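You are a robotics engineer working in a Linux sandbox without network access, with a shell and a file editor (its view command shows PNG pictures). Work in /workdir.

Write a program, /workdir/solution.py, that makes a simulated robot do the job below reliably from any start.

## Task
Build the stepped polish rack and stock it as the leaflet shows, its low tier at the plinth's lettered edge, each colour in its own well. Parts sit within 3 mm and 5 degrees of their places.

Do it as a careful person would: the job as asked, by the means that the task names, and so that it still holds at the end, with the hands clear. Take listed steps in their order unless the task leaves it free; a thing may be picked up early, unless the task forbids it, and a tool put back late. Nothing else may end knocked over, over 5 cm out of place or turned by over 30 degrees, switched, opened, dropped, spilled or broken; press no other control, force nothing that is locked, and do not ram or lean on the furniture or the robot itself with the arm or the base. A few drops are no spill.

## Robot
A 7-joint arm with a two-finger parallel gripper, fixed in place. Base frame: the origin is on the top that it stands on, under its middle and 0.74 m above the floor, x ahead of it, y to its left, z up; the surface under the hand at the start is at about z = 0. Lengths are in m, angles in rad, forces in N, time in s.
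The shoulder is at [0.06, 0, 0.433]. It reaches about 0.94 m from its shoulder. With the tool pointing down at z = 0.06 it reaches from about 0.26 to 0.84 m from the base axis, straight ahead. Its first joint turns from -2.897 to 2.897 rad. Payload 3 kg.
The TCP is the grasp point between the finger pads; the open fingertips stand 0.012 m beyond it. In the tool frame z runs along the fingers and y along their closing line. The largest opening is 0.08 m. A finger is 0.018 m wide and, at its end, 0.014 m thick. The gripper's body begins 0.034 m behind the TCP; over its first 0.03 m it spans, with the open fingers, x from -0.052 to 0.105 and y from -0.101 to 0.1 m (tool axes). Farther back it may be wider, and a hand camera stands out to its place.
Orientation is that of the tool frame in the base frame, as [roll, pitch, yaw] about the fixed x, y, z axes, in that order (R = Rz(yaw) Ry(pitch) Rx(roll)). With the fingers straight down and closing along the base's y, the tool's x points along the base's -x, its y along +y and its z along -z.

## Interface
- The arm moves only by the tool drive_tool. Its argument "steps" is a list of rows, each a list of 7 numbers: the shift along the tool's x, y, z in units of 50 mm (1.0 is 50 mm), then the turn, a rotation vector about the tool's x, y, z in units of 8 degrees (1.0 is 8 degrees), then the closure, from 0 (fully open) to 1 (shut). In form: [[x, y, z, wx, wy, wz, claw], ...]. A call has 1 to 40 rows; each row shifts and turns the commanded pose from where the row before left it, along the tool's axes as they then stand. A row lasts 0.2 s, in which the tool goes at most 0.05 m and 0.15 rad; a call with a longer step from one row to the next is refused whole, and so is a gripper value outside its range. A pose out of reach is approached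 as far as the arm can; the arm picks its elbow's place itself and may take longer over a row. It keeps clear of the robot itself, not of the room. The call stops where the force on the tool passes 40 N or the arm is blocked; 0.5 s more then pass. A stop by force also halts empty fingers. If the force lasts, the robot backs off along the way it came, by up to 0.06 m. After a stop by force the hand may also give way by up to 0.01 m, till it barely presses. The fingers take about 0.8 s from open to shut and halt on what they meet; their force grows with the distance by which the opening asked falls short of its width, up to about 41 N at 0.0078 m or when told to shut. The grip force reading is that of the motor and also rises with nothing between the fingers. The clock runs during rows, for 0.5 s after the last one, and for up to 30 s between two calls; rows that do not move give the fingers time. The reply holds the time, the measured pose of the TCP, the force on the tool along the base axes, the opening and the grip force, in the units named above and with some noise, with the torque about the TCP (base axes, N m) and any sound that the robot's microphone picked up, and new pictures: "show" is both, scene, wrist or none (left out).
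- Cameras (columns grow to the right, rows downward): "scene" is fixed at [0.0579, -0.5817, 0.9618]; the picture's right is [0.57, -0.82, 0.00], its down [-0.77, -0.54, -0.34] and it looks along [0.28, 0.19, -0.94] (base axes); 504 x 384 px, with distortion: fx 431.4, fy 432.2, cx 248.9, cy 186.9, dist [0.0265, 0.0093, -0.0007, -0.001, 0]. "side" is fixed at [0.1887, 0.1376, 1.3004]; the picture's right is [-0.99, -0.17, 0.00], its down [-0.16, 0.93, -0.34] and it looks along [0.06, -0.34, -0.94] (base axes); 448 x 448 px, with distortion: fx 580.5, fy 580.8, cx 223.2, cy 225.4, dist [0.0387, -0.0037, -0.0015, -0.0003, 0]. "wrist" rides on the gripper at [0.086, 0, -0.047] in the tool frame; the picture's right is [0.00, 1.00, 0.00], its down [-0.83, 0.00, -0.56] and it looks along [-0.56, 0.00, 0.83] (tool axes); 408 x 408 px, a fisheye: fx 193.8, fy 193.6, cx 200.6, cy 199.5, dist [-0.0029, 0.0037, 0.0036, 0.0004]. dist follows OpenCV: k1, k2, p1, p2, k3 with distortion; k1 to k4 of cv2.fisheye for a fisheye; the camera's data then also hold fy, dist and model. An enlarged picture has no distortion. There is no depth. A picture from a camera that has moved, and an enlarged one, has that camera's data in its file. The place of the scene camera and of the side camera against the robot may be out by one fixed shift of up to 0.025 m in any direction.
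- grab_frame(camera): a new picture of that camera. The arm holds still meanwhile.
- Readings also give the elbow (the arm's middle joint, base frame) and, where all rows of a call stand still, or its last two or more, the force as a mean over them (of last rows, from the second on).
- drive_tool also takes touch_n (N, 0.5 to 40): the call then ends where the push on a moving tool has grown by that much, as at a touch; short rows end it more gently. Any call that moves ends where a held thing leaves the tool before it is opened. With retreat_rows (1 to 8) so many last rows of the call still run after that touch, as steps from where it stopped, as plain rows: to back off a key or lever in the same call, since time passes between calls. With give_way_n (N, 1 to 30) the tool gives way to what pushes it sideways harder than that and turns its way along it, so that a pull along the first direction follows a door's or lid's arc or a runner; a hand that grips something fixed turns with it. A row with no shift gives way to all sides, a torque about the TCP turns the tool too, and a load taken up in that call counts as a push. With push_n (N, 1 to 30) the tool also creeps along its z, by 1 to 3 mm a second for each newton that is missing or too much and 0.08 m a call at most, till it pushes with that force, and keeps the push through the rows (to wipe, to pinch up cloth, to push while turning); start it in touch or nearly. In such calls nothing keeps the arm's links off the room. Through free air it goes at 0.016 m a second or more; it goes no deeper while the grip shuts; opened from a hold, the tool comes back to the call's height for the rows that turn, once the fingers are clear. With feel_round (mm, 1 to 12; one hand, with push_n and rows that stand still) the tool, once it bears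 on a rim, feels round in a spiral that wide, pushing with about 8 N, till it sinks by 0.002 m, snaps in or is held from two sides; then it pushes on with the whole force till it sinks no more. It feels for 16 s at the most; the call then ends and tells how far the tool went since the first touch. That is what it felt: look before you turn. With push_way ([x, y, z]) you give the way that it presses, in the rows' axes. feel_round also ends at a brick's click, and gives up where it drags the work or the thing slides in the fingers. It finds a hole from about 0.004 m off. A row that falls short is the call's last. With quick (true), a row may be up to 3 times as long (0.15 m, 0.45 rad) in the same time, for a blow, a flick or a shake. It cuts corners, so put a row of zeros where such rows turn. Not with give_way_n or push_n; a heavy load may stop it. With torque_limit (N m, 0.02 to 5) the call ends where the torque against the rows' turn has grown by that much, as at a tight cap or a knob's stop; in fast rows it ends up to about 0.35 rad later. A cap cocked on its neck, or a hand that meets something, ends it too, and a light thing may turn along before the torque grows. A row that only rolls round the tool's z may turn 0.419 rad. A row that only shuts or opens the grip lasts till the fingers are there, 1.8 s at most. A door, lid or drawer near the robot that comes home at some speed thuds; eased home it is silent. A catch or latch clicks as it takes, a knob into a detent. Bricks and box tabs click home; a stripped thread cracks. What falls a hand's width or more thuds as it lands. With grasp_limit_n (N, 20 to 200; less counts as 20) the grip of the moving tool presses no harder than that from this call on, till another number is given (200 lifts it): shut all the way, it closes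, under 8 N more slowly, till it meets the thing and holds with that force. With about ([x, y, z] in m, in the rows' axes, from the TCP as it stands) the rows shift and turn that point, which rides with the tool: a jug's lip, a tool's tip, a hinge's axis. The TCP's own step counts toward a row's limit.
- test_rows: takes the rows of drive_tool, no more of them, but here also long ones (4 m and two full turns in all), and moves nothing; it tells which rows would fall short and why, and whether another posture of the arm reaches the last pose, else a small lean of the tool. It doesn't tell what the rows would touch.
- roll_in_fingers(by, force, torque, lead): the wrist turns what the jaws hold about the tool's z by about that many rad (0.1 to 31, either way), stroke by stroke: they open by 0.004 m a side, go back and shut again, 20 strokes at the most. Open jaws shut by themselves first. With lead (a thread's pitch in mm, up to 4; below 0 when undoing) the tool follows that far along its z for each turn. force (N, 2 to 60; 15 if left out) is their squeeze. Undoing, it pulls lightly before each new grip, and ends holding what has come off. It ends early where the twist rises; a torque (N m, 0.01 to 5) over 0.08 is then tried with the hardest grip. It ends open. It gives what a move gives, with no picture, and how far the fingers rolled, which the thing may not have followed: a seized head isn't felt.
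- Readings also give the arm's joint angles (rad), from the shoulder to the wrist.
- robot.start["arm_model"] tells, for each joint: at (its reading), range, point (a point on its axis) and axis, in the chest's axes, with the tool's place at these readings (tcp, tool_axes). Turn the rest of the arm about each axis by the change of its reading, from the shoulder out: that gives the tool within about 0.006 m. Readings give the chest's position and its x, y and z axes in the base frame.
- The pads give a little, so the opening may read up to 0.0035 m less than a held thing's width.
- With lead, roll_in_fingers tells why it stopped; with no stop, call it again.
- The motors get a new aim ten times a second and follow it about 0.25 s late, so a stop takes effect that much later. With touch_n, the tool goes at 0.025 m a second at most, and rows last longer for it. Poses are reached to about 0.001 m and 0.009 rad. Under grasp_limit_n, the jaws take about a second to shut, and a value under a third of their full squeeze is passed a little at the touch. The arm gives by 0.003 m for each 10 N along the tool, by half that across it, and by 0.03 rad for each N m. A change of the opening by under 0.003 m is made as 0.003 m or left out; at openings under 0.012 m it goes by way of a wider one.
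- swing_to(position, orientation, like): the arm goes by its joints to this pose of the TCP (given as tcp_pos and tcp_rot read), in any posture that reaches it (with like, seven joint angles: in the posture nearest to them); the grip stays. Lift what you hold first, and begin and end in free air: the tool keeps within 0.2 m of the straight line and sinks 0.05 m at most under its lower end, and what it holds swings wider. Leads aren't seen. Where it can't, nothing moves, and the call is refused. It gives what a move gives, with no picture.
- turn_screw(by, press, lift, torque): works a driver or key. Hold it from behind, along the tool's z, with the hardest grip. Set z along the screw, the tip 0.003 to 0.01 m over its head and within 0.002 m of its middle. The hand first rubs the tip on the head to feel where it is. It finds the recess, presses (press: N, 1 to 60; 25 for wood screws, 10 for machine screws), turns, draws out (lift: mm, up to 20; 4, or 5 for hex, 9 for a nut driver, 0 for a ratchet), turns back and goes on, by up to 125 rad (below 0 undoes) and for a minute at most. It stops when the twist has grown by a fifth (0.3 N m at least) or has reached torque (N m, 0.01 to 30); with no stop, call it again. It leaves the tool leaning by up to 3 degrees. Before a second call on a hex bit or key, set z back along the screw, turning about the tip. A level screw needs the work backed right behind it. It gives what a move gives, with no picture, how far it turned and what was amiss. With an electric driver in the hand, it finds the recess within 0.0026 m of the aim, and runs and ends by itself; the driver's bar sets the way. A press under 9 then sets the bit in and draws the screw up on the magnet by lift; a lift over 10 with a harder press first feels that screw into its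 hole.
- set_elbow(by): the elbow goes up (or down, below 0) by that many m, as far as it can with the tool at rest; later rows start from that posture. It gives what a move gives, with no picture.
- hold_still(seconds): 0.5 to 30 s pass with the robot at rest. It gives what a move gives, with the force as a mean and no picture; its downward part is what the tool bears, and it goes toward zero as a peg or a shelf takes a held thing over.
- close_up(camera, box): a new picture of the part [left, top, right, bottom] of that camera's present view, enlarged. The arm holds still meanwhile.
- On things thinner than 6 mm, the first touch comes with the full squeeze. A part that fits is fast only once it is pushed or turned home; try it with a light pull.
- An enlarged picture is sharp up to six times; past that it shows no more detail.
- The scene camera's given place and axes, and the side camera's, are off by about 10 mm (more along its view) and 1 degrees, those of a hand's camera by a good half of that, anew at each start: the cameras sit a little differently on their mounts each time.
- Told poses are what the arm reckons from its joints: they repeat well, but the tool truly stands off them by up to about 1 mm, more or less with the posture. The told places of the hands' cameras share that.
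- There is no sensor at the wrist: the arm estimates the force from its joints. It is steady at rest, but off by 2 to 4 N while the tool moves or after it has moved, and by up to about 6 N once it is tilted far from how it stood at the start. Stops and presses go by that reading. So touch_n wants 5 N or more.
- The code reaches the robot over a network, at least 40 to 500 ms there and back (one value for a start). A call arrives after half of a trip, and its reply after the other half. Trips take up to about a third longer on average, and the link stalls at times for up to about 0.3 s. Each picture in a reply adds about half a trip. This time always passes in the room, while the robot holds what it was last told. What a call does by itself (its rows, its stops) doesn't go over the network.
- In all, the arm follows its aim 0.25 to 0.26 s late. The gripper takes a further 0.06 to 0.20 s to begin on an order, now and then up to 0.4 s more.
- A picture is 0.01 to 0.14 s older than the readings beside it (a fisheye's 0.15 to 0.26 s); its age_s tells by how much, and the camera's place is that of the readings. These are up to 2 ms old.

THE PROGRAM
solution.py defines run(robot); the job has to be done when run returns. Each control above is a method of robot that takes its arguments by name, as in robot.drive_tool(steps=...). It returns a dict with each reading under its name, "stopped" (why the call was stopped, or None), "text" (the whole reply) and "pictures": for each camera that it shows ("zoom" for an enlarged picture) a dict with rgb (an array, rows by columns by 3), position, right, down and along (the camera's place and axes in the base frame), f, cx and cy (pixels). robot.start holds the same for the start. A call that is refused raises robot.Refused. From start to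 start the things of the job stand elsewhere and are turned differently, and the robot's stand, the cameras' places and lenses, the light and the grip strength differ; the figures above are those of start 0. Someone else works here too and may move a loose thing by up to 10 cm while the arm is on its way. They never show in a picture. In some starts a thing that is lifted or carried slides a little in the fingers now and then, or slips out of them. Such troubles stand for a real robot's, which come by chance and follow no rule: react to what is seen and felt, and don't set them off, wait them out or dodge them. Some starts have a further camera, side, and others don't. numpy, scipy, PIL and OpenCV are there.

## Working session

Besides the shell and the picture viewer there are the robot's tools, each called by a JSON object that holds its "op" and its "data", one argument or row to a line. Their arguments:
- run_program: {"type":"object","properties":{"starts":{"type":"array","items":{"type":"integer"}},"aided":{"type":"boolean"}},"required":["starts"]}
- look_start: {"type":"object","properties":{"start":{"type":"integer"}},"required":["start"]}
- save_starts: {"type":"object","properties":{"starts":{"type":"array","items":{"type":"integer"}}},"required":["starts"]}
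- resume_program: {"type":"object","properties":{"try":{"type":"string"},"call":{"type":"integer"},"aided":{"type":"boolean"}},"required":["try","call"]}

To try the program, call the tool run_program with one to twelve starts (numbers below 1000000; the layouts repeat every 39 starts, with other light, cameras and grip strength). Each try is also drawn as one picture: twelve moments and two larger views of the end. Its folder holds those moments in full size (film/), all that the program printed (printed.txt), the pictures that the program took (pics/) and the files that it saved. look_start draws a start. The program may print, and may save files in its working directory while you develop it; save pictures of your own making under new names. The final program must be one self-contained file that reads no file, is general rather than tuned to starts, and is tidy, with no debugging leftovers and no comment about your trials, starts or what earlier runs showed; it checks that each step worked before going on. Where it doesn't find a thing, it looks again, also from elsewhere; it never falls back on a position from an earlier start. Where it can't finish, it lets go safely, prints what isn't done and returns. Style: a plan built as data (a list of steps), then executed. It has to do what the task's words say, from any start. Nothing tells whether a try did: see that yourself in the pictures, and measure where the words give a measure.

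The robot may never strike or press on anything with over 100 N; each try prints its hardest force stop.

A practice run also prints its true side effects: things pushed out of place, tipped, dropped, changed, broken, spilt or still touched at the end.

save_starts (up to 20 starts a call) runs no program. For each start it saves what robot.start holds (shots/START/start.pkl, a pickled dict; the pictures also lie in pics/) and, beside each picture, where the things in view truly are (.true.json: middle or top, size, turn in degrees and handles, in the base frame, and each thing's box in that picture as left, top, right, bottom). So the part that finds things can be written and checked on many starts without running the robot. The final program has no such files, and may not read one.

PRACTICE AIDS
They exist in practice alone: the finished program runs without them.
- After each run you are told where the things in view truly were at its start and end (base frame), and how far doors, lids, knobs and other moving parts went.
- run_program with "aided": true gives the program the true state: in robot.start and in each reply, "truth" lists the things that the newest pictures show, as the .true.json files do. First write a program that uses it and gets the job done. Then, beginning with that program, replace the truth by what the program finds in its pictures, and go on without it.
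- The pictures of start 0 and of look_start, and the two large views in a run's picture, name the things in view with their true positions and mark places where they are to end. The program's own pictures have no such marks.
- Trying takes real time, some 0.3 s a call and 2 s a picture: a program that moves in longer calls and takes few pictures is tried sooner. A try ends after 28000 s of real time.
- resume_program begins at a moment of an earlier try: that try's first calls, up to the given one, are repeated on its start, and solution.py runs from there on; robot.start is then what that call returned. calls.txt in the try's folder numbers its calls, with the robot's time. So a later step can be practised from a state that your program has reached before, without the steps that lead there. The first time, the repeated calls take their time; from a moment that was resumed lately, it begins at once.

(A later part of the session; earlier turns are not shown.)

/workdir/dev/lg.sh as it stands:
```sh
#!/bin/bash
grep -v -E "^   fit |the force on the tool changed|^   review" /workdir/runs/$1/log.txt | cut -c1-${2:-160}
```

```bash
cd /workdir; dev/lg.sh $(ls runs | tail -1) 200
```

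```text
STEP rail of the low tier #0 t=0
  take #0 t=0 rail  [ 421.64 -490.98   26.47] w 5 tool z [ 0.    0.09 -1.  ] at [15.   -0.31 37.99] cost 1.0 2.3 [-0.83  0.72 -0.08  1.94 -0.03  0.54  0.72]
   confirm [-0.84  0.66 -0.2 ] 0.91 
   #11 off goal by 1.2 mm 0.005 rad [-0.27 -0.49 -1.05] [-0.83  0.81 -0.08  1.9  -0.02  0.48  0.72]
   took w 4.2 F 32.0
INJECT drop of rail of the low tier u 0.12 [ 425.9 -443.7  109.7] #13
PRINT rail of the low tier: the part slipped out of the fingers
STEP rail of the low tier #15 t=404
   #22 off goal by 1.0 mm 0.003 rad [ 0.83 -0.16 -0.54] [-0.93  0.41  0.03  2.11 -0.02  0.62 -2.63]
   guesses [(array([ 424., -488.,   23.]), np.float64(0.94), 586), (array([ 424., -488.,   23.]), np.float64(0.94), 585), (array([ 424., -488.,   23.]), np.float64(0.94), 585), (array([ 424., -488.,  
   examined [ 423.96 -488.13   22.8 ] [-0.    1.    0.01] 0.90 740
   TRUTH guard rail [ 425. -488.   23.] yaw -101.0 tilt 90 [0.02, 0.025] nearest known 1 mm
STEP rail of the low tier #32 t=452
   rack share 0.80 of 3788
   seated? low tier [ 0.29  0.24 -0.48 13.61 -1.16 -0.39] 0.98 1088
   seated? middle tier [-0.23  0.83 -0.35  0.04  1.04 -2.24] 0.82 1242
   seated? top tier [-0.47  0.32 -0.39  1.43  0.68 -7.74] 0.99 887
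STEP rail of the low tier #40 t=462
  take #40 t=462 rail  [ 423.96 -488.13   22.8 ] w 5 tool z [ 0.   -0.97 -0.25] at [70.   10.97 20.01] cost 1.5 0.3 [-0.76  0.72 -0.05  1.94 -0.17  0.69 -0.46]
   confirm [ 0.26  0.04 -0.45] 0.89 
   took w 3.6 F 32.1
   grip slid [  0.03  -0.15   0.83 181.92 -48.85  40.57] w 3.6 sup 0.74
   #60 off goal by 1.5 mm 0.004 rad [ 0.57  0.13 -1.4 ] [-0.78  0.35 -0.1   2.48  0.42  0.79  0.57]
   lowered: short -4.5 [-0.2, 1.2, 2.0]
   #61 off goal by 1.3 mm 0.003 rad [-0.58  0.23  1.14] [-0.78  0.35 -0.1   2.48  0.42  0.79  0.57]
   #62 off goal by 1.4 mm 0.003 rad [-1.04  0.03  0.95] [-0.77  0.27 -0.11  2.49  0.39  0.86  0.61]
STEP rail of the low tier #62 t=503
  take #62 t=503 rail  [ 246.63 -261.57  113.15] w 5 tool z [ 0.   -0.09 -1.  ] at [30.    0.31 37.99] cost 1.5 2.3 [-0.91 -0.1  -0.1   2.99  0.17  0.32 -0.92]
   #63 off goal by 1.0 mm 0.003 rad [-0.64 -0.41  0.67] [-0.77  0.27 -0.11  2.49  0.39  0.86  0.61]
   #64 off goal by 1.4 mm 0.003 rad [-0.82 -0.34  1.02] [-0.76  0.2  -0.13  2.5   0.36  0.92  0.64]
   confirm [-6.8   1.78  0.13] 0.30 
PRINT rail of the low tier: the part is not where it was
STEP rail of the low tier #69 t=510
   #73 off goal by 1.0 mm 0.004 rad [ 0.12  0.06 -1.01] [-1.02 -0.02 -0.04  2.81  0.18  0.68  0.18]
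   #74 off goal by 1.0 mm 0.004 rad [ 0.12  0.06 -1.01] [-1.02 -0.02 -0.04  2.81  0.18  0.68  0.18]
   rack share 0.51 of 2927
   seated? rail of the low tier [  0.19   0.47  -0.03 -30.27   6.05   7.24] 0.18 411
   guesses [(array([ 244., -262.,  114.]), np.float64(0.55), 433), (array([ 249., -263.,  115.]), np.float64(0.53), 487), (array([ 245., -262.,  108.]), np.float64(0.51), 374), (array([ 249., -253.,  
   examined [ 244.56 -260.76  112.94] [-0.    0.07  1.  ] 0.72 664
STEP rail of the low tier #86 t=563
  take #86 t=563 rail  [ 244.56 -260.76  112.94] w 5 tool z [ 0.24 -0.27 -0.93] at [42.1   1.34 39.13] cost 0.1 0.3 [-1.05 -0.07  0.01  2.88  0.05  0.65 -0.67]
   confirm [0.88 1.12 0.51] 0.82 
   #96 off goal by 1.1 mm 0.004 rad [ 0.07 -0.57 -0.99] [-1.05  0.18  0.01  2.81  0.15  0.51 -0.78]
   took w 4.0 F 32.0
   grip slid [  0.87   0.6   -1.79 292.97  -0.78  69.2 ] w 4.0 sup 0.96
   rack share 0.72 of 1077
   lowered: short 13.5 [-0.9, -0.7, 1.1]
   grip slid [ -0.02   0.67  -2.24 289.26  33.04  73.61] w 4.0 sup 0.97
   rack share 0.71 of 1092
   lowered: short 13.6 [-0.4, 0.2, 1.1]
   grip slid [  0.1    0.53  -1.78 286.95  17.9   71.57] w 4.0 sup 0.96
   rack share 0.69 of 1091
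   lowered: short 14.1 [-0.2, 1.1, 1.8]
   grip slid [ -0.05   0.42  -1.44 281.81  16.02  69.6 ] w 4.0 sup 0.96
   rack share 0.69 of 1085
   lowered: short 13.8 [0.4, -0.3, 1.4]
   grip slid [  0.03  -0.12   0.42 278.83 -34.52  61.3 ] w 4.0 sup 0.96
   rack share 0.70 of 1099
   #140 off goal by 1.2 mm 0.005 rad [ 0.47 -1.06 -0.43] [-0.53  0.48 -0.25  2.53 -1.07  0.08 -1.  ]
   lowered: short 14.0 [0.4, -0.2, 2.0]
   #141 off goal by 1.1 mm 0.004 rad [ 0.07 -1.14 -0.07] [-0.66  0.41 -0.01  2.49 -0.71  0.52 -1.34]
   #142 off goal by 1.1 mm 0.004 rad [ 0.21 -1.05 -0.12] [-0.66  0.41 -0.01  2.49 -0.71  0.52 -1.34]
   grip slid [ -0.69  -0.92   3.12 274.28 -84.52  54.92] w 4.0 sup 0.90
   rack share 0.70 of 1104
   #147 off goal by 1.6 mm 0.002 rad [ 0.44 -0.63 -1.44] [-0.64  0.47 -0.16  2.55 -0.93  0.09 -1.16]
   lowered: short 16.8 [1.3, 0.2, 0.8]
   grip slid [ -0.04   0.42  -1.4  292.04 -17.3   66.2 ] w 4.0 sup 0.98
   rack share 0.73 of 1097
   lowered: short 14.1 [-0.5, -0.3, 0.5]
   grip slid [ -0.02   0.31  -1.04 287.51 -26.27  65.5 ] w 4.0 sup 0.98
   rack share 0.71 of 1108
   #164 off goal by 1.1 mm 0.003 rad [ 0.45  0.92 -0.46] [-0.52  0.48 -0.27  2.54 -1.13  0.07 -0.95]
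   lowered: short 13.5 [-0.4, -0.1, 1.7]
   grip slid [ -0.08   0.16  -0.57 286.02 -38.67  62.49] w 4.0 sup 0.95
   rack share 0.71 of 1109
   lowered: short 12.8 [-0.8, 0.8, -0.2]
   grip slid [ -0.72  -0.62   1.99 280.28 -86.17  54.89] w 4.0 sup 0.95
   rack share 0.70 of 1123
   lowered: short 15.9 [-0.8, -0.2, 2.2]
PRINT rail of the low tier: the part does not go in
STEP rail of the low tier #181 t=684
   grip slid [   2.71    1.17   -3.65  268.56 -132.61   47.74] w 4.0 sup 0.87
   lowered: short -0.7 [-1.9, 1.5, -0.9]
   #191 off goal by 1.2 mm 0.012 rad [0.75 0.44 0.81] [-1.19  0.39 -0.04  2.52  0.38  1.02 -1.36]
   #192 off goal by 1.2 mm 0.012 rad [0.33 0.64 0.98] [-1.2   0.35 -0.07  2.47  0.34  1.1  -1.34]
STEP rail of the low tier #192 t=697
  take #192 t=697 rail  [ 245.49 -261.74  113.46] w 5 tool z [ 0.   -0.09 -1.  ] at [30.    0.31 37.99] cost 1.5 2.4 [-0.88 -0.11 -0.14  3.    0.15  0.32 -0.92]
   #193 off goal by 1.2 mm 0.012 rad [0.2  0.44 1.05] [-1.2   0.35 -0.07  2.47  0.34  1.1  -1.34]
   #194 off goal by 1.3 mm 0.013 rad [0.54 0.67 1.03] [-1.19  0.27 -0.07  2.49  0.33  1.16 -1.32]
   confirm [-2.55 -3.02 -0.03] 0.87 
   #200 off goal by 1.1 mm 0.004 rad [ 0.11 -1.04  0.16] [-0.83  0.04 -0.16  2.96  0.33  0.22 -1.06]
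   #205 off goal by 1.3 mm 0.005 rad [-0.18 -0.97 -0.82] [-0.84 -0.11 -0.21  2.99  0.12  0.33 -0.9 ]
   took w 4.0 F 32.1
   grip slid [  0.33   0.2   -0.14 107.08   0.08  -3.25] w 4.0 sup 0.95
   rack share 0.72 of 1096
   lowered: short 10.5 [-0.9, 0.3, 0.4]
   #215 off goal by 1.3 mm 0.002 rad [ 0.23 -0.63 -1.08] [-0.64  0.37 -0.04  2.65 -0.02  0.16 -1.98]
   #216 off goal by 1.1 mm 0.002 rad [ 0.25 -0.54 -0.88] [-0.64  0.37 -0.04  2.65 -0.02  0.16 -1.98]
   grip slid [  0.45   0.23  -0.42 104.96   1.4   -0.3 ] w 4.0 sup 0.92
   rack share 0.71 of 1119
   lowered: short 9.9 [-0.9, 1.3, 1.0]
   grip slid [  0.52   0.25  -0.64 102.95   1.84  -0.85] w 4.0 sup 0.93
   rack share 0.67 of 1118
   #230 off goal by 2.3 mm 0.006 rad [ 0.28 -1.11 -1.96] [-0.68  0.47  0.    2.61 -0.01  0.05 -1.98]
   lowered: short 11.0 [-0.8, 2.2, 5.7]
   #231 off goal by 1.5 mm 0.010 rad [-0.25  0.65  1.37] [-0.68  0.37 -0.01  2.65 -0.03  0.14 -1.98]
   grip slid [  0.66   0.28  -0.95 105.75   0.4   -1.08] w 4.0 sup 0.92
   rack share 0.66 of 1088
   lowered: short 8.9 [-0.6, 0.7, 1.8]
   #239 off goal by 1.1 mm 0.006 rad [ 0.69 -0.89  0.11] [-0.67  0.37 -0.02  2.65 -0.04  0.16 -1.96]
   #240 off goal by 1.1 mm 0.006 rad [ 0.69 -0.89  0.01] [-0.67  0.37 -0.02  2.65 -0.04  0.16 -1.96]
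   grip slid [  0.73   0.27  -0.87 103.42  -0.83  -1.14] w 4.0 sup 0.92
   rack share 0.69 of 1120
   lowered: short 10.7 [0.0, 1.4, 2.8]
   grip slid [  0.65   0.28  -0.94 107.79  -2.28  -1.88] w 4.0 sup 0.92
   rack share 0.66 of 1108
   lowered: short 9.6 [-0.9, -0.4, 0.6]
   grip slid [  0.66   0.28  -0.86 106.68  -3.34  -1.08] w 4.0 sup 0.94
   rack share 0.75 of 1115
   #262 off goal by 2.2 mm 0.002 rad [-0.54 -1.24 -1.73] [-0.72  0.46  0.03  2.62 -0.05  0.04 -1.96]
   lowered: short 11.3 [-2.0, 0.1, 6.3]
   #263 off goal by 2.4 mm 0.004 rad [0.77 0.15 2.25] [-0.69  0.38 -0.    2.65 -0.07  0.15 -1.94]
   grip slid [  0.87   0.32  -1.25 109.13  -8.14  -1.93] w 4.2 sup 0.88
   rack share 0.74 of 1081
   #270 off goal by 1.2 mm 0.007 rad [ 0.36  0.79 -0.85] [-0.73  0.47  0.04  2.62 -0.05  0.03 -1.96]
   lowered: short 9.8 [-0.4, -1.0, 2.4]
   #271 off goal by 1.3 mm 0.006 rad [-0.47  0.28 -1.15] [-0.68  0.36 -0.01  2.65 -0.09  0.15 -1.92]
   grip slid [  0.85   0.3   -1.16 104.66  -9.42  -1.61] w 4.0 sup 0.90
   rack share 0.76 of 1245
   lowered: short 8.5 [-1.0, -0.3, 2.6]
   grip slid [  0.81   0.29  -1.06 103.    -9.88  -0.74] w 4.0 sup 0.88
   rack share 0.59 of 1108
   lowered: short 11.2 [-1.1, -0.1, 2.2]
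   #288 off goal by 1.4 mm 0.005 rad [0.25 1.39 0.19] [-0.67  0.37 -0.02  2.66 -0.05  0.14 -1.96]
PRINT rail of the low tier: the part does not go in
STEP rail of the low tier #288 t=787
   #289 off goal by 1.4 mm 0.005 rad [-0.29  1.31  0.49] [-0.69  0.09  0.    2.71 -0.04  0.37 -1.97]
   grip slid [  1.11   0.37  -1.76 106.68 -11.22  -1.51] w 4.0 sup 0.92
   lowered: short 0.7 [-0.9, 1.2, 0.8]
STEP rail of the low tier #299 t=800
  take #299 t=800 rail  [ 246.38 -262.1   112.35] w 5 tool z [ 0.   -0.09 -1.  ] at [30.    0.31 37.99] cost 1.4 2.2 [-0.88 -0.1  -0.14  2.99  0.16  0.31 -0.92]
   confirm [-0.07  0.45 -0.5 ] 0.90 
   #306 off goal by 1.0 mm 0.004 rad [ 0.49 -0.9  -0.11] [-0.76  0.04 -0.21  2.96  0.37  0.21 -1.09]
   #311 off goal by 1.2 mm 0.003 rad [ 0.2  -0.75 -0.97] [-0.77 -0.11 -0.27  2.99  0.11  0.32 -0.89]
   took w 3.8 F 31.9
   grip slid [ 0.25  0.15  0.48 73.32 -0.16 -0.6 ] w 3.8 sup 0.93
   rack share 0.60 of 1091
   lowered: short 6.9 [-1.0, 0.1, 0.8]
   grip slid [ 0.18  0.12  0.76 79.85  0.18 -1.01] w 3.8 sup 0.89
   is_in False 6.9 [-0.01 -0.71  7.65] [ 0.17 -0.75  7.37]
   rack share 0.68 of 1334
   seated? rail of the low tier [ 0.44  0.25 -0.12  9.37 -6.78 -1.67] 0.98 138
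STEP rail of the middle tier #333 t=831
  take #333 t=831 rail  [ 386.16 -491.67   26.6 ] w 5 tool z [ 0. -0. -1.] at [30.   0.  34.5] cost 1.0 0.2 [-0.97  0.65  0.01  2.11 -0.01  0.38  0.64]
   confirm [-0.1   2.32 -0.22] 0.82 
   #340 off goal by 1.1 mm 0.003 rad [-1.04 -0.12  0.23] [-0.93  0.72 -0.02  2.08  0.03  0.34  0.61]
   took w 4.0 F 32.3
   #346 off goal by 1.1 mm 0.004 rad [ 0.15 -0.74 -0.77] [-0.92  0.58 -0.03  2.13  0.04  0.43  0.61]
INJECT drop of rail of the middle tier u 0.64 [ 379.  -276.7  164.1] #347
PRINT rail of the middle tier: the part slipped out of the fingers
STEP rail of the middle tier #349 t=853
   #350 off goal by 1.0 mm 0.003 rad [-0.47  0.42 -0.78] [-0.62  0.15 -0.15  2.53  0.05  0.46  1.27]
   rack share 0.73 of 2983
   seated? rail of the middle tier [-0.    0.71 -0.26 49.29 -1.08 -0.33] 0.27 386
   guesses [(array([ 339., -210.,   61.]), 0.0, 0), (array([ 322., -199.,   51.]), 0.0, 0), (array([ 322., -202.,   47.]), 0.0, 0), (array([ 325., -205.,   45.]), 0.0, 0), (array([ 332., -201.,   45.]
   guesses [(array([ 364., -322.,   47.]), np.float64(0.79), 848), (array([ 364., -322.,   47.]), np.float64(0.79), 854), (array([ 367., -324.,   49.]), np.float64(0.53), 899), (array([ 367., -324.,  
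   examined [ 364.2  -321.49   47.36] [-0.47  0.49  0.74] 0.81 680
   TRUTH guard rail [ 365. -321.   47.] yaw -114.0 tilt 44 [-0.001, 0.096] nearest known 1 mm
   TRUTH guard rail [ 391. -227.   63.] yaw -105.0 tilt 6 [0.045, 0.082] nearest known 3 mm
STEP rail of the middle tier #375 t=938
   rack share 0.78 of 3671
   seated? middle tier [-0.14  0.87 -0.35 -1.03 -0.98  1.39] 0.83 1240
   seated? top tier [-0.36  0.39 -0.35  1.13 -1.48 -4.09] 0.99 877
   seated? rail of the low tier [  0.17   1.02  -0.74 117.53 -25.    -4.75] 0.83 393
STEP rail of the middle tier #383 t=948
  take #383 t=948 rail  [ 364.2  -321.49   47.36] w 5 tool z [ 0.24 -0.54 -0.81] at [45.29  3.1  39.19] cost 0.3 0.3 [-0.95  0.5   0.02  2.38  0.5   0.43 -2.57]
   confirm [-0.61 -3.66 -1.64] 0.77 
   #396 off goal by 1.0 mm 0.003 rad [ 0.07 -0.14 -0.99] [-1.06  0.52  0.11  2.38  0.56  0.41 -2.63]
   took w 4.0 F 31.6
   grip slid [ 0.26  0.14 -2.   68.42 51.96 12.94] w 4.0 sup 0.52
   rack share 0.73 of 1274
   lowered: short 4.6 [-0.9, 1.9, 0.8]
   grip slid [ -1.21   0.72 -11.4   64.05  71.67  19.09] w 4.0 sup 0.41
   rack share 0.73 of 1458
   #414 off goal by 0.6 mm 0.011 rad [-0.54 -0.19 -0.06] [-0.55  0.34 -0.05  2.49 -0.65  0.81 -1.41]
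   lowered: short -2.9 [-0.4, 0.6, -0.8]
   grip slid [  2.89   2.42 -26.65  85.19  73.6   38.65] w 4.0 sup 0.75
   is_in True -2.9 [ -8.98   3.48 -15.26] [ -7.77   3.17 -16.35]
   #420 off goal by 1.1 mm 0.017 rad [-0.11 -0.76 -0.81] [-0.57  0.33 -0.04  2.48 -0.56  0.89 -1.51]
   grip slid [  0.73   3.1  -33.22  90.01 120.97  39.15] w 4.0 sup 0.42
   rack share 0.71 of 1276
   lowered: short -5.8 [0.0, 1.6, -1.2]
   grip slid [  1.1    9.02 -56.41 152.36 350.25  50.71] w 4.0 sup 0.45
   is_in False -5.8 [ 3.9   5.2  -4.72] [-12.84  13.6  -31.67]
   grip slid [  0.95  13.97 -68.56 201.74 122.72  -0.69] w 4.0 sup 0.55
   rack share 0.69 of 1208
   lowered: short -6.6 [1.0, 1.1, 0.2]
   grip slid [  4.7   14.66 -86.5  165.34 119.54  30.53] w 4.0 sup 0.32
   is_in False -6.6 [-11.41   3.03 -20.88] [ -6.07   1.76 -23.5 ]
   grip slid [  5.55  11.79 -86.29 131.7  117.35  39.23] w 4.0 sup 0.29
   rack share 0.71 of 1237
   lowered: short -6.8 [0.1, 0.5, 0.0]
   grip slid [   5.75   15.61 -109.99  129.97  343.26   65.99] w 4.0 sup 0.64
   is_in False -6.8 [ 4.08 19.16 -4.42] [ -6.64  25.9  -34.3 ]
   #457 off goal by 1.3 mm 0.003 rad [-0.75  0.43  0.95] [-0.58  0.33 -0.03  2.49 -0.55  0.88 -1.53]
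   #458 off goal by 1.0 mm 0.003 rad [-0.66  0.3   0.76] [-0.58  0.33 -0.03  2.49 -0.55  0.88 -1.53]
   grip slid [   6.05   14.28 -110.24  117.65  184.76   83.3 ] w 4.0 sup 0.45
   rack share 0.70 of 1165
   lowered: short -6.3 [-0.6, 0.2, -0.5]
   grip slid [   6.85    4.48 -110.22   17.71  166.36  156.83] w 4.0 sup 0.45
   is_in False -6.3 [-11.72   1.19  -1.66] [ 2.19 -1.64 -6.42]
   grip slid [   7.33    5.04 -110.02   40.51  179.45   36.55] w 4.0 sup 0.47
   rack share 0.71 of 1198
   #477 off goal by 1.5 mm 0.010 rad [-0.92  0.2   1.1 ] [-0.48  0.22  0.02  2.38 -0.6   1.08 -1.45]
   #478 off goal by 1.1 mm 0.008 rad [-0.1   0.66  0.89] [-0.48  0.27  0.01  2.38 -0.63  1.03 -1.41]
   lowered: short -6.4 [-1.8, -0.7, 0.0]
   #479 off goal by 1.2 mm 0.008 rad [-0.19  0.77  0.92] [-0.48  0.27  0.01  2.38 -0.63  1.03 -1.41]
   grip slid [   7.91    7.48 -133.77   45.77  406.51   45.87] w 4.0 sup 0.58
   is_in False -6.4 [ 5.35 22.35 -5.46] [ -8.77  29.9  -33.33]
   #483 off goal by 1.9 mm 0.006 rad [-0.99  0.92  1.35] [-0.64  0.33  0.02  2.49 -0.57  0.89 -1.52]
   grip slid [   3.94    9.43 -157.31   45.73  408.42   68.84] w 4.0 sup 0.45
   rack share 0.69 of 1196
   lowered: short -5.3 [-1.0, 1.4, 0.1]
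   grip slid [   7.9     4.89 -174.88   -0.55  488.29  100.44] w 4.0 sup 0.26
   is_in False -5.3 [ -4.92  18.   -11.97] [ -4.8   18.66 -25.59]
   #496 off goal by 1.2 mm 0.005 rad [ 0.62 -0.29 -0.92] [-0.66  0.32  0.04  2.48 -0.58  0.9  -1.51]
   #497 off goal by 1.1 mm 0.005 rad [ 0.71 -0.28 -0.78] [-0.66  0.32  0.04  2.48 -0.58  0.9  -1.51]
   grip slid [   7.87    5.17 -174.77    6.88  488.71   81.2 ] w 4.0 sup 0.58
   rack share 0.68 of 1175
   #503 off goal by 1.4 mm 0.003 rad [ 0.99  0.01 -1.05] [-0.41  0.22  0.11  2.28 -0.81  1.33 -1.26]
   #504 off goal by 1.4 mm 0.003 rad [ 0.89  0.65 -0.94] [-0.41  0.26  0.1   2.28 -0.83  1.3  -1.23]
   lowered: short -4.6 [-0.9, 1.7, -0.4]
   #505 off goal by 1.4 mm 0.003 rad [ 0.89  0.65 -0.94] [-0.41  0.26  0.1   2.28 -0.83  1.3  -1.23]
   grip slid [  11.92    0.79 -192.26   11.73  560.57  -20.6 ] w 4.0 sup 0.60
   is_in False -4.6 [  9.1    9.99 -21.2 ] [ -6.19  14.99 -22.68]
   #509 off goal by 1.4 mm 0.004 rad [ 0.79 -0.06 -1.1 ] [-0.73  0.33  0.1   2.48 -0.6   0.91 -1.5 ]
   #510 off goal by 1.2 mm 0.006 rad [ 0.57 -0.15 -1.1 ] [-0.73  0.33  0.1   2.48 -0.6   0.91 -1.5 ]
   grip slid [  11.91    0.79 -192.21   11.73  560.57  -20.6 ] w 4.0 sup 0.00
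   rack share 0.67 of 1214
   #516 off goal by 1.1 mm 0.005 rad [ 0.87  0.2  -0.64] [-0.47  0.2   0.19  2.28 -0.88  1.34 -1.34]
   #517 off goal by 1.1 mm 0.007 rad [ 0.59 -0.1  -0.87] [-0.46  0.25  0.18  2.28 -0.9   1.31 -1.3 ]
   lowered: short -5.2 [-0.1, 0.5, -0.5]
   #518 off goal by 1.2 mm 0.007 rad [ 0.76  0.07 -0.87] [-0.46  0.25  0.18  2.28 -0.9   1.31 -1.3 ]
   grip slid [  14.79   -3.36 -209.86  -20.18  630.62    6.59] w 4.0 sup 0.46
   is_in False -5.2 [ -7.29  16.49 -12.66] [ -7.68  17.09 -24.25]
   #522 off goal by 1.1 mm 0.006 rad [ 0.02  0.75 -0.86] [-0.79  0.33  0.17  2.48 -0.63  0.92 -1.48]
PRINT rail of the middle tier: the part does not go in
   #523 off goal by 1.4 mm 0.006 rad [ 0.31  0.55 -1.29] [-0.78  0.28  0.18  2.44 -0.58  0.99 -1.52]
STEP rail of the middle tier #523 t=1153
   #524 off goal by 1.4 mm 0.006 rad [-0.04  0.98 -0.96] [-0.78  0.15  0.2   2.46 -0.51  1.08 -1.6 ]
   grip slid [  14.89    0.85 -209.63    0.29  645.87   10.03] w 4.0 sup 0.18
   lowered: short -5.6 [-1.1, 2.6, -2.3]
   #534 drive_tool t=1169 F=[-1.0, 2.5, -2.0] w=0.016  at [0.2076, -0.3723, 0.3004] ['heard: thud']
STEP rail of the middle tier #535 t=1170
  take #535 t=1170 rail  [ 246.19 -261.43  112.38] w 5 tool z [ 0.   -0.09 -1.  ] at [30.   -0.26 31.51] cost 1.5 0.2 [-1.02 -0.07  0.03  2.99  0.24  0.29 -0.97]
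   confirm [12.09 -3.57  0.  ] 0.32 
PRINT rail of the middle tier: the part is not where it was
STEP rail of the middle tier #541 t=1177
   rack share 0.73 of 2840
   seated? rail of the middle tier [ -0.66   0.73  -2.09 113.75  12.11   2.64] 0.36 400
   guesses [(array([ 111., -333.,   63.]), np.float64(0.39), 468), (array([ 117., -349.,   70.]), np.float64(0.38), 473), (array([ 119., -319.,   68.]), np.float64(0.33), 504), (array([ 119., -319.,  
   examined [ 116.66 -336.48   77.07] [-0.88 -0.38 -0.28] 0.22 630
   guesses [(array([ 130., -368.,   84.]), np.float64(0.27), 292), (array([ 293., -156.,   92.]), np.float64(0.22), 143), (array([ 130., -364.,   89.]), np.float64(0.23), 279), (array([ 134., -367.,  
   TRUTH guard rail [  72. -317.    3.] yaw 120.0 tilt 90 [0.0, 0.005] nearest known 334 mm
   TRUTH guard rail [ 388. -226.   63.] yaw -104.0 tilt 6 [0.045, 0.082] nearest known 1 mm
STEP rail of the middle tier #567 t=1243
  take #567 t=1243 rail  [ 456.63 -492.45   26.32] w 5 tool z [ 0.    0.09 -1.  ] at [45.   0.  34.5] cost 2.4 0.2 [-0.98  0.84  0.04  1.73  0.08  0.52 -2.57]
   confirm [ 0.02 -0.52 -0.4 ] 0.86 
   #578 off goal by 1.1 mm 0.003 rad [ 0.75  0.18 -0.73] [-1.    0.99  0.06  1.64  0.04  0.46 -2.56]
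   took w 4.2 F 32.0
   grip slid [  2.16   0.04   1.07 -42.98  -2.23  -2.38] w 4.2 sup 0.79
   rack share 0.67 of 1348
   lowered: short 0.4 [-0.2, 0.4, 1.1]
   #595 off goal by 1.0 mm 0.002 rad [-0.89  0.25  0.47] [-0.83  0.19  0.09  2.74  0.05  0.17 -2.1 ]
   rack share 0.69 of 1393
   seated? rail of the middle tier [ 0.57 -0.15 -0.25  6.9  -9.92 -3.4 ] 0.97 115
STEP rail of the top tier #599 t=1284
   rack share 0.79 of 3256
   seated? rail of the top tier [  0.1   -0.36  -0.04 -31.93  -0.06  -3.52] 0.27 409
   guesses [(array([ 349., -213.,   77.]), np.float64(0.23), 62), (array([ 350., -208.,   43.]), np.float64(0.2), 64), (array([ 335., -206.,   57.]), np.float64(0.13), 32), (array([ 346., -208.,   44.
   guesses [(array([  71., -317.,    4.]), np.float64(0.64), 947), (array([  71., -318.,    4.]), np.float64(0.62), 951), (array([  71., -318.,    3.]), np.float64(0.59), 953), (array([  71., -317.,  
   #623 swing ended off by [-0.01  0.   -0.02 -0.   -0.12 -0.    0.09]
   examined [  70.9  -317.43    3.06] [ 0.   -1.   -0.04] 0.92 776
   TRUTH guard rail [  72. -317.    3.] yaw 120.0 tilt 90 [0.0, 0.005] nearest known 1 mm
   TRUTH guard rail [ 388. -226.   63.] yaw -104.0 tilt 6 [0.045, 0.082] nearest known 1 mm
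STEP rail of the top tier #626 t=1374
  take #626 t=1374 rail  [  70.9  -317.43    3.06] w 5 tool z [-0.24  0.97  0.04] at [  2.94 -10.79  34.07] cost 0.2 0.4 [-1.26  0.46 -0.17  2.74 -0.08  0.17 -0.29]
   confirm [-0.28 -0.27 -3.28] 0.69 
PRINT rail of the top tier: the fingers met something
STEP rail of the top tier #637 t=1394
  take #637 t=1394 rail  [  70.62 -317.71   -0.21] w 5 tool z [-0.26  0.96 -0.09] at [ 3.02 -6.56 35.11] cost 0.1 0.4 [-1.24  0.48 -0.18  2.74 -0.02  0.16 -0.34]
   confirm [0.25 0.01 0.38] 0.80 
PRINT rail of the top tier: the fingers met something
STEP rail of the top tier #648 t=1408
  take #648 t=1408 rail  [  70.86 -317.7     0.17] w 5 tool z [-0.23  0.96 -0.16] at [-22.15  -4.78  35.32] cost 0.1 0.3 [-1.21  0.47 -0.2   2.8   0.07  0.11 -0.43]
   confirm [0.02 0.06 0.26] 0.78 
   took w 3.6 F 31.6
   grip slid [   2.52   -0.24   -9.07 -101.74    5.35  -26.93] w 3.6 sup 0.82
   lowered: short -1.9 [-1.4, -0.1, -0.1]
   #672 off goal by 1.2 mm 0.006 rad [0.22 0.66 0.92] [-0.94  0.07 -0.07  2.79 -0.03  0.59 -0.75]
STEP rail of the top tier #672 t=1438
  take #672 t=1438 rail  [ 245.66 -261.64  112.71] w 5 tool z [ 0.   -0.09 -1.  ] at [30.   -0.26 31.51] cost 1.3 0.7 [-1.01 -0.07  0.02  2.99  0.23  0.29 -0.96]
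   #673 off goal by 1.1 mm 0.006 rad [0.15 0.71 0.8 ] [-0.94  0.07 -0.07  2.79 -0.03  0.59 -0.74]
   confirm [-2.16 -5.9  -0.02] 0.87 
   took w 3.8 F 31.5
INJECT drop of rail of the top tier u 0.70 [ 299.1 -415.6  399.4] #685
   #686 drive_tool t=1454 F=[-3.2, -1.2, 1.2] w=0.0128  at [0.2996, -0.4155, 0.3993] ['heard: thud']
PRINT rail of the top tier: the part slipped out of the fingers
STEP rail of the top tier #687 t=1455
   guesses [(array([ 336., -470.,   19.]), np.float64(0.68), 556), (array([ 336., -470.,   19.]), np.float64(0.68), 564), (array([ 336., -470.,   20.]), np.float64(0.67), 549), (array([ 336., -470.,  
   examined [ 337.15 -468.29   11.  ] [-0.1   0.99  0.04] 0.73 808
   TRUTH guard rail [ 338. -468.   17.] yaw -143.0 tilt 90 [0.008, 0.026] nearest known 6 mm
   TRUTH guard rail [ 388. -226.   63.] yaw -104.0 tilt 6 [0.045, 0.082] nearest known 1 mm
STEP rail of the top tier #704 t=1508
   rack share 0.72 of 3583
   seated? top tier [ 0.01 -0.46  0.29 -0.04 -2.5  -5.07] 0.94 880
   seated? rail of the low tier [   0.19   -1.36    0.16 -114.86  -33.64    1.5 ] 0.80 499
   seated? rail of the middle tier [ -0.65  -1.46  -0.25 -32.22 -16.18  -8.42] 0.86 532
STEP rail of the top tier #712 t=1516
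  take #712 t=1516 rail  [ 337.15 -468.29   11.  ] w 5 tool z [ 0.57 -0.81  0.14] at [-51.87  10.29  32.75] cost 2.9 0.4 [-0.79  0.71 -0.05  2.02 -0.67  0.79 -0.97]
   confirm [-3.11 -3.22 -0.51] 0.63 
PRINT rail of the top tier: the part has shifted
STEP rail of the top tier #720 t=1532
PRINT rail of the top tier: there is no way to take the part as it seems to lie
goal errors (50, 90, 99 %) [[0.6336788482496385, 1.1219539355398112, 1.6245413395361508], [4.038727019450782, 6.540295203379824, 12.134620279057478]]
real 1974 s, cpu 381, rss 663 MB, clock 1532, calls 720
```

```bash
cd /workdir; for r in runs/02[2345]_*; do echo $r; grep -E "seated\? rail|STRAIGHTEN|INJECT|slipped" $r/log.txt | sed -E 's/seated\? rail of the //; s/\[ */[/; s/  */ /g' | awk '{ if ($0 ~ /tier \[/) printf "%s:%s(%s) ", $1, $6, $(NF-1); else printf "%s ", $1 } END {print ""}'; done
```

```text
runs/022_start1
INJECT PRINT INJECT PRINT 
runs/022_start14
INJECT PRINT INJECT PRINT 
runs/022_start17
INJECT PRINT 
runs/022_start24
INJECT PRINT INJECT PRINT 
runs/022_start35
INJECT PRINT 
runs/022_start6
INJECT PRINT 
runs/023_start102

runs/023_start51
low:-149.02(0.37) 
runs/023_start66
low:-14.73(0.74) middle:-11.36(0.86) top:38.79(0.78) low:-19.62(0.76) middle:-15.55(0.90) top:-36.52(0.95) 
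runs/023_start68
low:-3.82(0.89) middle:76.44(0.78) STRAIGHTEN middle:-9.17(0.84) top:-39.57(0.79) low:-43.4(0.90) middle:-35.23(0.97) top:-17.01(0.95) 
runs/023_start74
low:-4.96(0.85) middle:-21.35(0.86) top:-6.59(0.83) low:-8.48(0.89) middle:-140.(0.96) top:-23.96(0.94) 
runs/023_start84
low:-11.3(0.82) middle:-5.15(0.79) top:22.(0.15) top:-71.4(0.19) low:88.99(0.90) middle:-27.48(0.91) top:-104.12(0.35) top:-84.8(0.21) low:84.13(0.92) middle:46.18(0.21) middle:-20.28(0.24) top:124.11(0.23) top:14.25(0.89) 
runs/024_start123
low:-1.01(0.87) middle:-1.97(0.84) top:-3.01(0.88) low:18.2(0.94) middle:-58.9(0.97) top:-28.94(0.97) 
runs/024_start141
low:-6.57(0.84) middle:2.78(0.90) top:9.04(0.78) low:-23.49(0.89) middle:-48.72(0.95) top:-37.64(0.97) 
runs/024_start41
low:-8.05(0.73) middle:18.51(0.82) top:-33.55(0.76) low:-18.44(0.76) middle:-4.21(0.86) top:-74.(0.84) low:-59.64(0.74) middle:-50.01(0.89) top:-93.42(0.91) 
runs/024_start43
PRINT low:-0.86(0.89) middle:60.59(0.98) top:0.19(0.95) low:-31.66(0.93) middle:37.72(0.99) top:-30.24(0.99) 
runs/024_start44
PRINT PRINT PRINT low:-145.88(0.23) low:3.68(0.69) top:15.95(0.66) 
runs/024_start90

runs/025_start44
low:40.82(0.80) middle:38.18(0.72) 
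```

```bash
cd /workdir; cat src/d_finding.py | sed -n 1,60p; grep -n "rolls\|rough" src/*.py
```

```text
# ---------------------------------------------------------------- finding things

# Tones by hue and its leeway (degrees), range of saturation, and range of log brightness against a tier's white.
TONES = {"red": (31, 11, (0.5, 9), (-9, 9)), "orange": (55, 8, (0.58, 9), (-9, 9)), "yellow": (83, 9, (0.46, 9), (-9, 9)),
         "green": (157, 22, (0.25, 9), (-9, 9)), "teal": (-154, 18, (0.28, 9), (-9, 9)), "blue": (-108, 15, (0.47, 9), (-9, 9)),
         "purple": (-59, 18, (0.28, 9), (-9, 9)), "pink": (3, 18, (0.17, 0.5), (-0.85, 9)), "black": (0, 999, (-9, 0.25), (-9, -1.2)),
         "wood": (68, 14, (0.22, 9), (-9, 9)), "brass": (75, 14, (0.2, 9), (-0.9, 9)), "white": (0, 999, (-9, 0.17), (-0.6, 9))}
CELL = 2.5 * MM
THIRDS = np.full((1, 3), 1 / 3)


def tone_of(rgb, name):
    """How well colours, with white at one, match a tone: from 0 to 1."""
    def within(value, limits, softness):
        return np.clip(0.5 + np.minimum(value - limits[0], limits[1] - value) / softness, 0, 1)

    hue, leeway, saturation, brightness = TONES[name]
    red, green, blue = np.moveaxis(np.log(rgb + 0.03), -1, 0)
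    a, b = (red - green) / math.sqrt(2), (red + green - 2 * blue) / math.sqrt(6)
    return (within(wrap(np.arctan2(b, a) - hue * DEG) / DEG, (-leeway, leeway), 8) * within(np.hypot(a, b), saturation, 0.14)
            * within((red + green + blue) / 3, brightness, 0.35))


def glint(view):
    """Where a whole picture shows something narrow that is yellower than its surroundings, as brass is even on wood."""
    red, green, blue = np.moveaxis(np.log(cv2.GaussianBlur(view.image, (0, 0), 1.0) + 14), -1, 0)
    yellow = cv2.morphologyEx(green - blue - 0.3 * (red - green), cv2.MORPH_TOPHAT, cv2.getStructuringElement(cv2.MORPH_ELLIPSE, (13, 13)))
    return cv2.dilate(np.clip(yellow / 0.2 - 0.3, 0, 1) * view.open, np.ones((3, 3)))


class Chart:
    """Views laid over one another on level planes, in a square of cells round a centre, with a margin to it.
    A place may be hidden by known bodies in some of the views without loss."""

    def __init__(self, views, centre, reach, white, margin=0.14, known=()):
        self.views, self.white = views, np.float32(white)
        self.count, self.margin = int(2 * reach / CELL), int(margin / CELL)
        self.corner = np.asarray(centre[:2]) - reach
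        self.layers, self.tones = {}, {}
        self.masks, self.pictures = [], [np.dstack([view.rgb, np.uint8(255 * glint(view))]) for view in views]
        for view in views:
            pixels = np.stack(np.meshgrid(*(np.arange(0.5, side, 2) for side in view.size)), -1)
            far = carry(view.pose, 2 * view.rays(pixels.reshape(-1, 2)))
            shown = view.framed(pixels) & (view.clear(far) == 1).reshape(pixels.shape[:2])
            maps = [ndimage.binary_erosion(shown, iterations=2, border_value=1), 2 * view.clear(far, known).reshape(shown.shape)]
            self.masks.append(np.dstack([cv2.resize(np.float32(part), tuple(view.size)) for part in maps] + [view.open]))

    def layer(self, z):
        """The views' colours and shares at this height, and the mean maps of their edges."""
        if z not in self.layers:
            steps = np.arange(-self.margin, self.count + self.margin) * CELL
            points = np.stack(np.meshgrid(self.corner[0] + steps, self.corner[1] + steps, [z], indexing="ij"), -1)[:, :, 0]
            colours, shares, edges, whole = [], [], 0, 0
            for view, mask, picture in zip(self.views, self.masks, self.pictures):
                pixels = view.pixels(points).astype(np.float32)
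                sight = view.pose[:3, 3] - points
                sharpness = np.clip(view.focal[0] * CELL * sight[..., 2] / dot(sight, sight), 0, 1.5).astype(np.float32)
                shown, depth, fresh = cv2.split(cv2.remap(mask, pixels, None, cv2.INTER_LINEAR))
src/d_finding.py:119:    """Lets a body move about the upright axes through its middle."""
src/e_arm.py:87:    """The postures that the arm passes through, from joints on, as its tool follows the poses; or None
src/f_control.py:14:    """A thing was not found in a thorough search."""
src/f_control.py:69:        """Moves straight from pose to pose; tells whether the tool got through without a stop."""
src/g_plan.py:8:    it is too rough to fit the part with, how far short it may be taken, whether the part may roll in it, and the
src/g_plan.py:14:    rough: bool = False
src/g_plan.py:16:    rolls: bool = False
src/i_routes.py:11:    """Poses that a part may be brought to, the tool's ways there with their costs, and how high the hand may stay."""
src/i_routes.py:99:def best_transfer(kind, rooms, stage, joints, rough):
src/i_routes.py:106:        if grasp.cost < limit and (rough or not grasp.rough):
src/i_routes.py:119:    """The transfer that brings a part to the earliest of the stages from which it can be brought on to the first; or None."""
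src/i_routes.py:121:        while transfer := best_transfer(kind, rooms, stage, joints, rough=k > 0):
src/k_job.py:61:        tool, rolls = views[0].tool, self.grasp.rolls
src/k_job.py:62:        play, loose = np.maximum(kind.play, 3 * rolls), (1, 0, 1, kind is RAILS, 1, rolls)
src/k_job.py:68:            body = Body(part.shape if rolls else part.shape.close, tool @ nudge(slip_of(pose) * loose) @ inverse(self.taken))
src/k_job.py:121:        self.grasp.rough = True
src/k_job.py:153:            if self.check_seat(step, part).lean < 3.5 * DEG or kind is not RAILS or self.grasp.rolls:
src/k_job.py:197:    # ---- working through the plan
src/k_job.py:211:        """Where a step's part may be brought: to its seat, or else to resting places that are ever further from it."""
src/k_job.py:226:        for stage in self.stages(step, self.bench.held)[self.grasp.rough:]:
src/k_job.py:286:        self.grasp.rough = True
```

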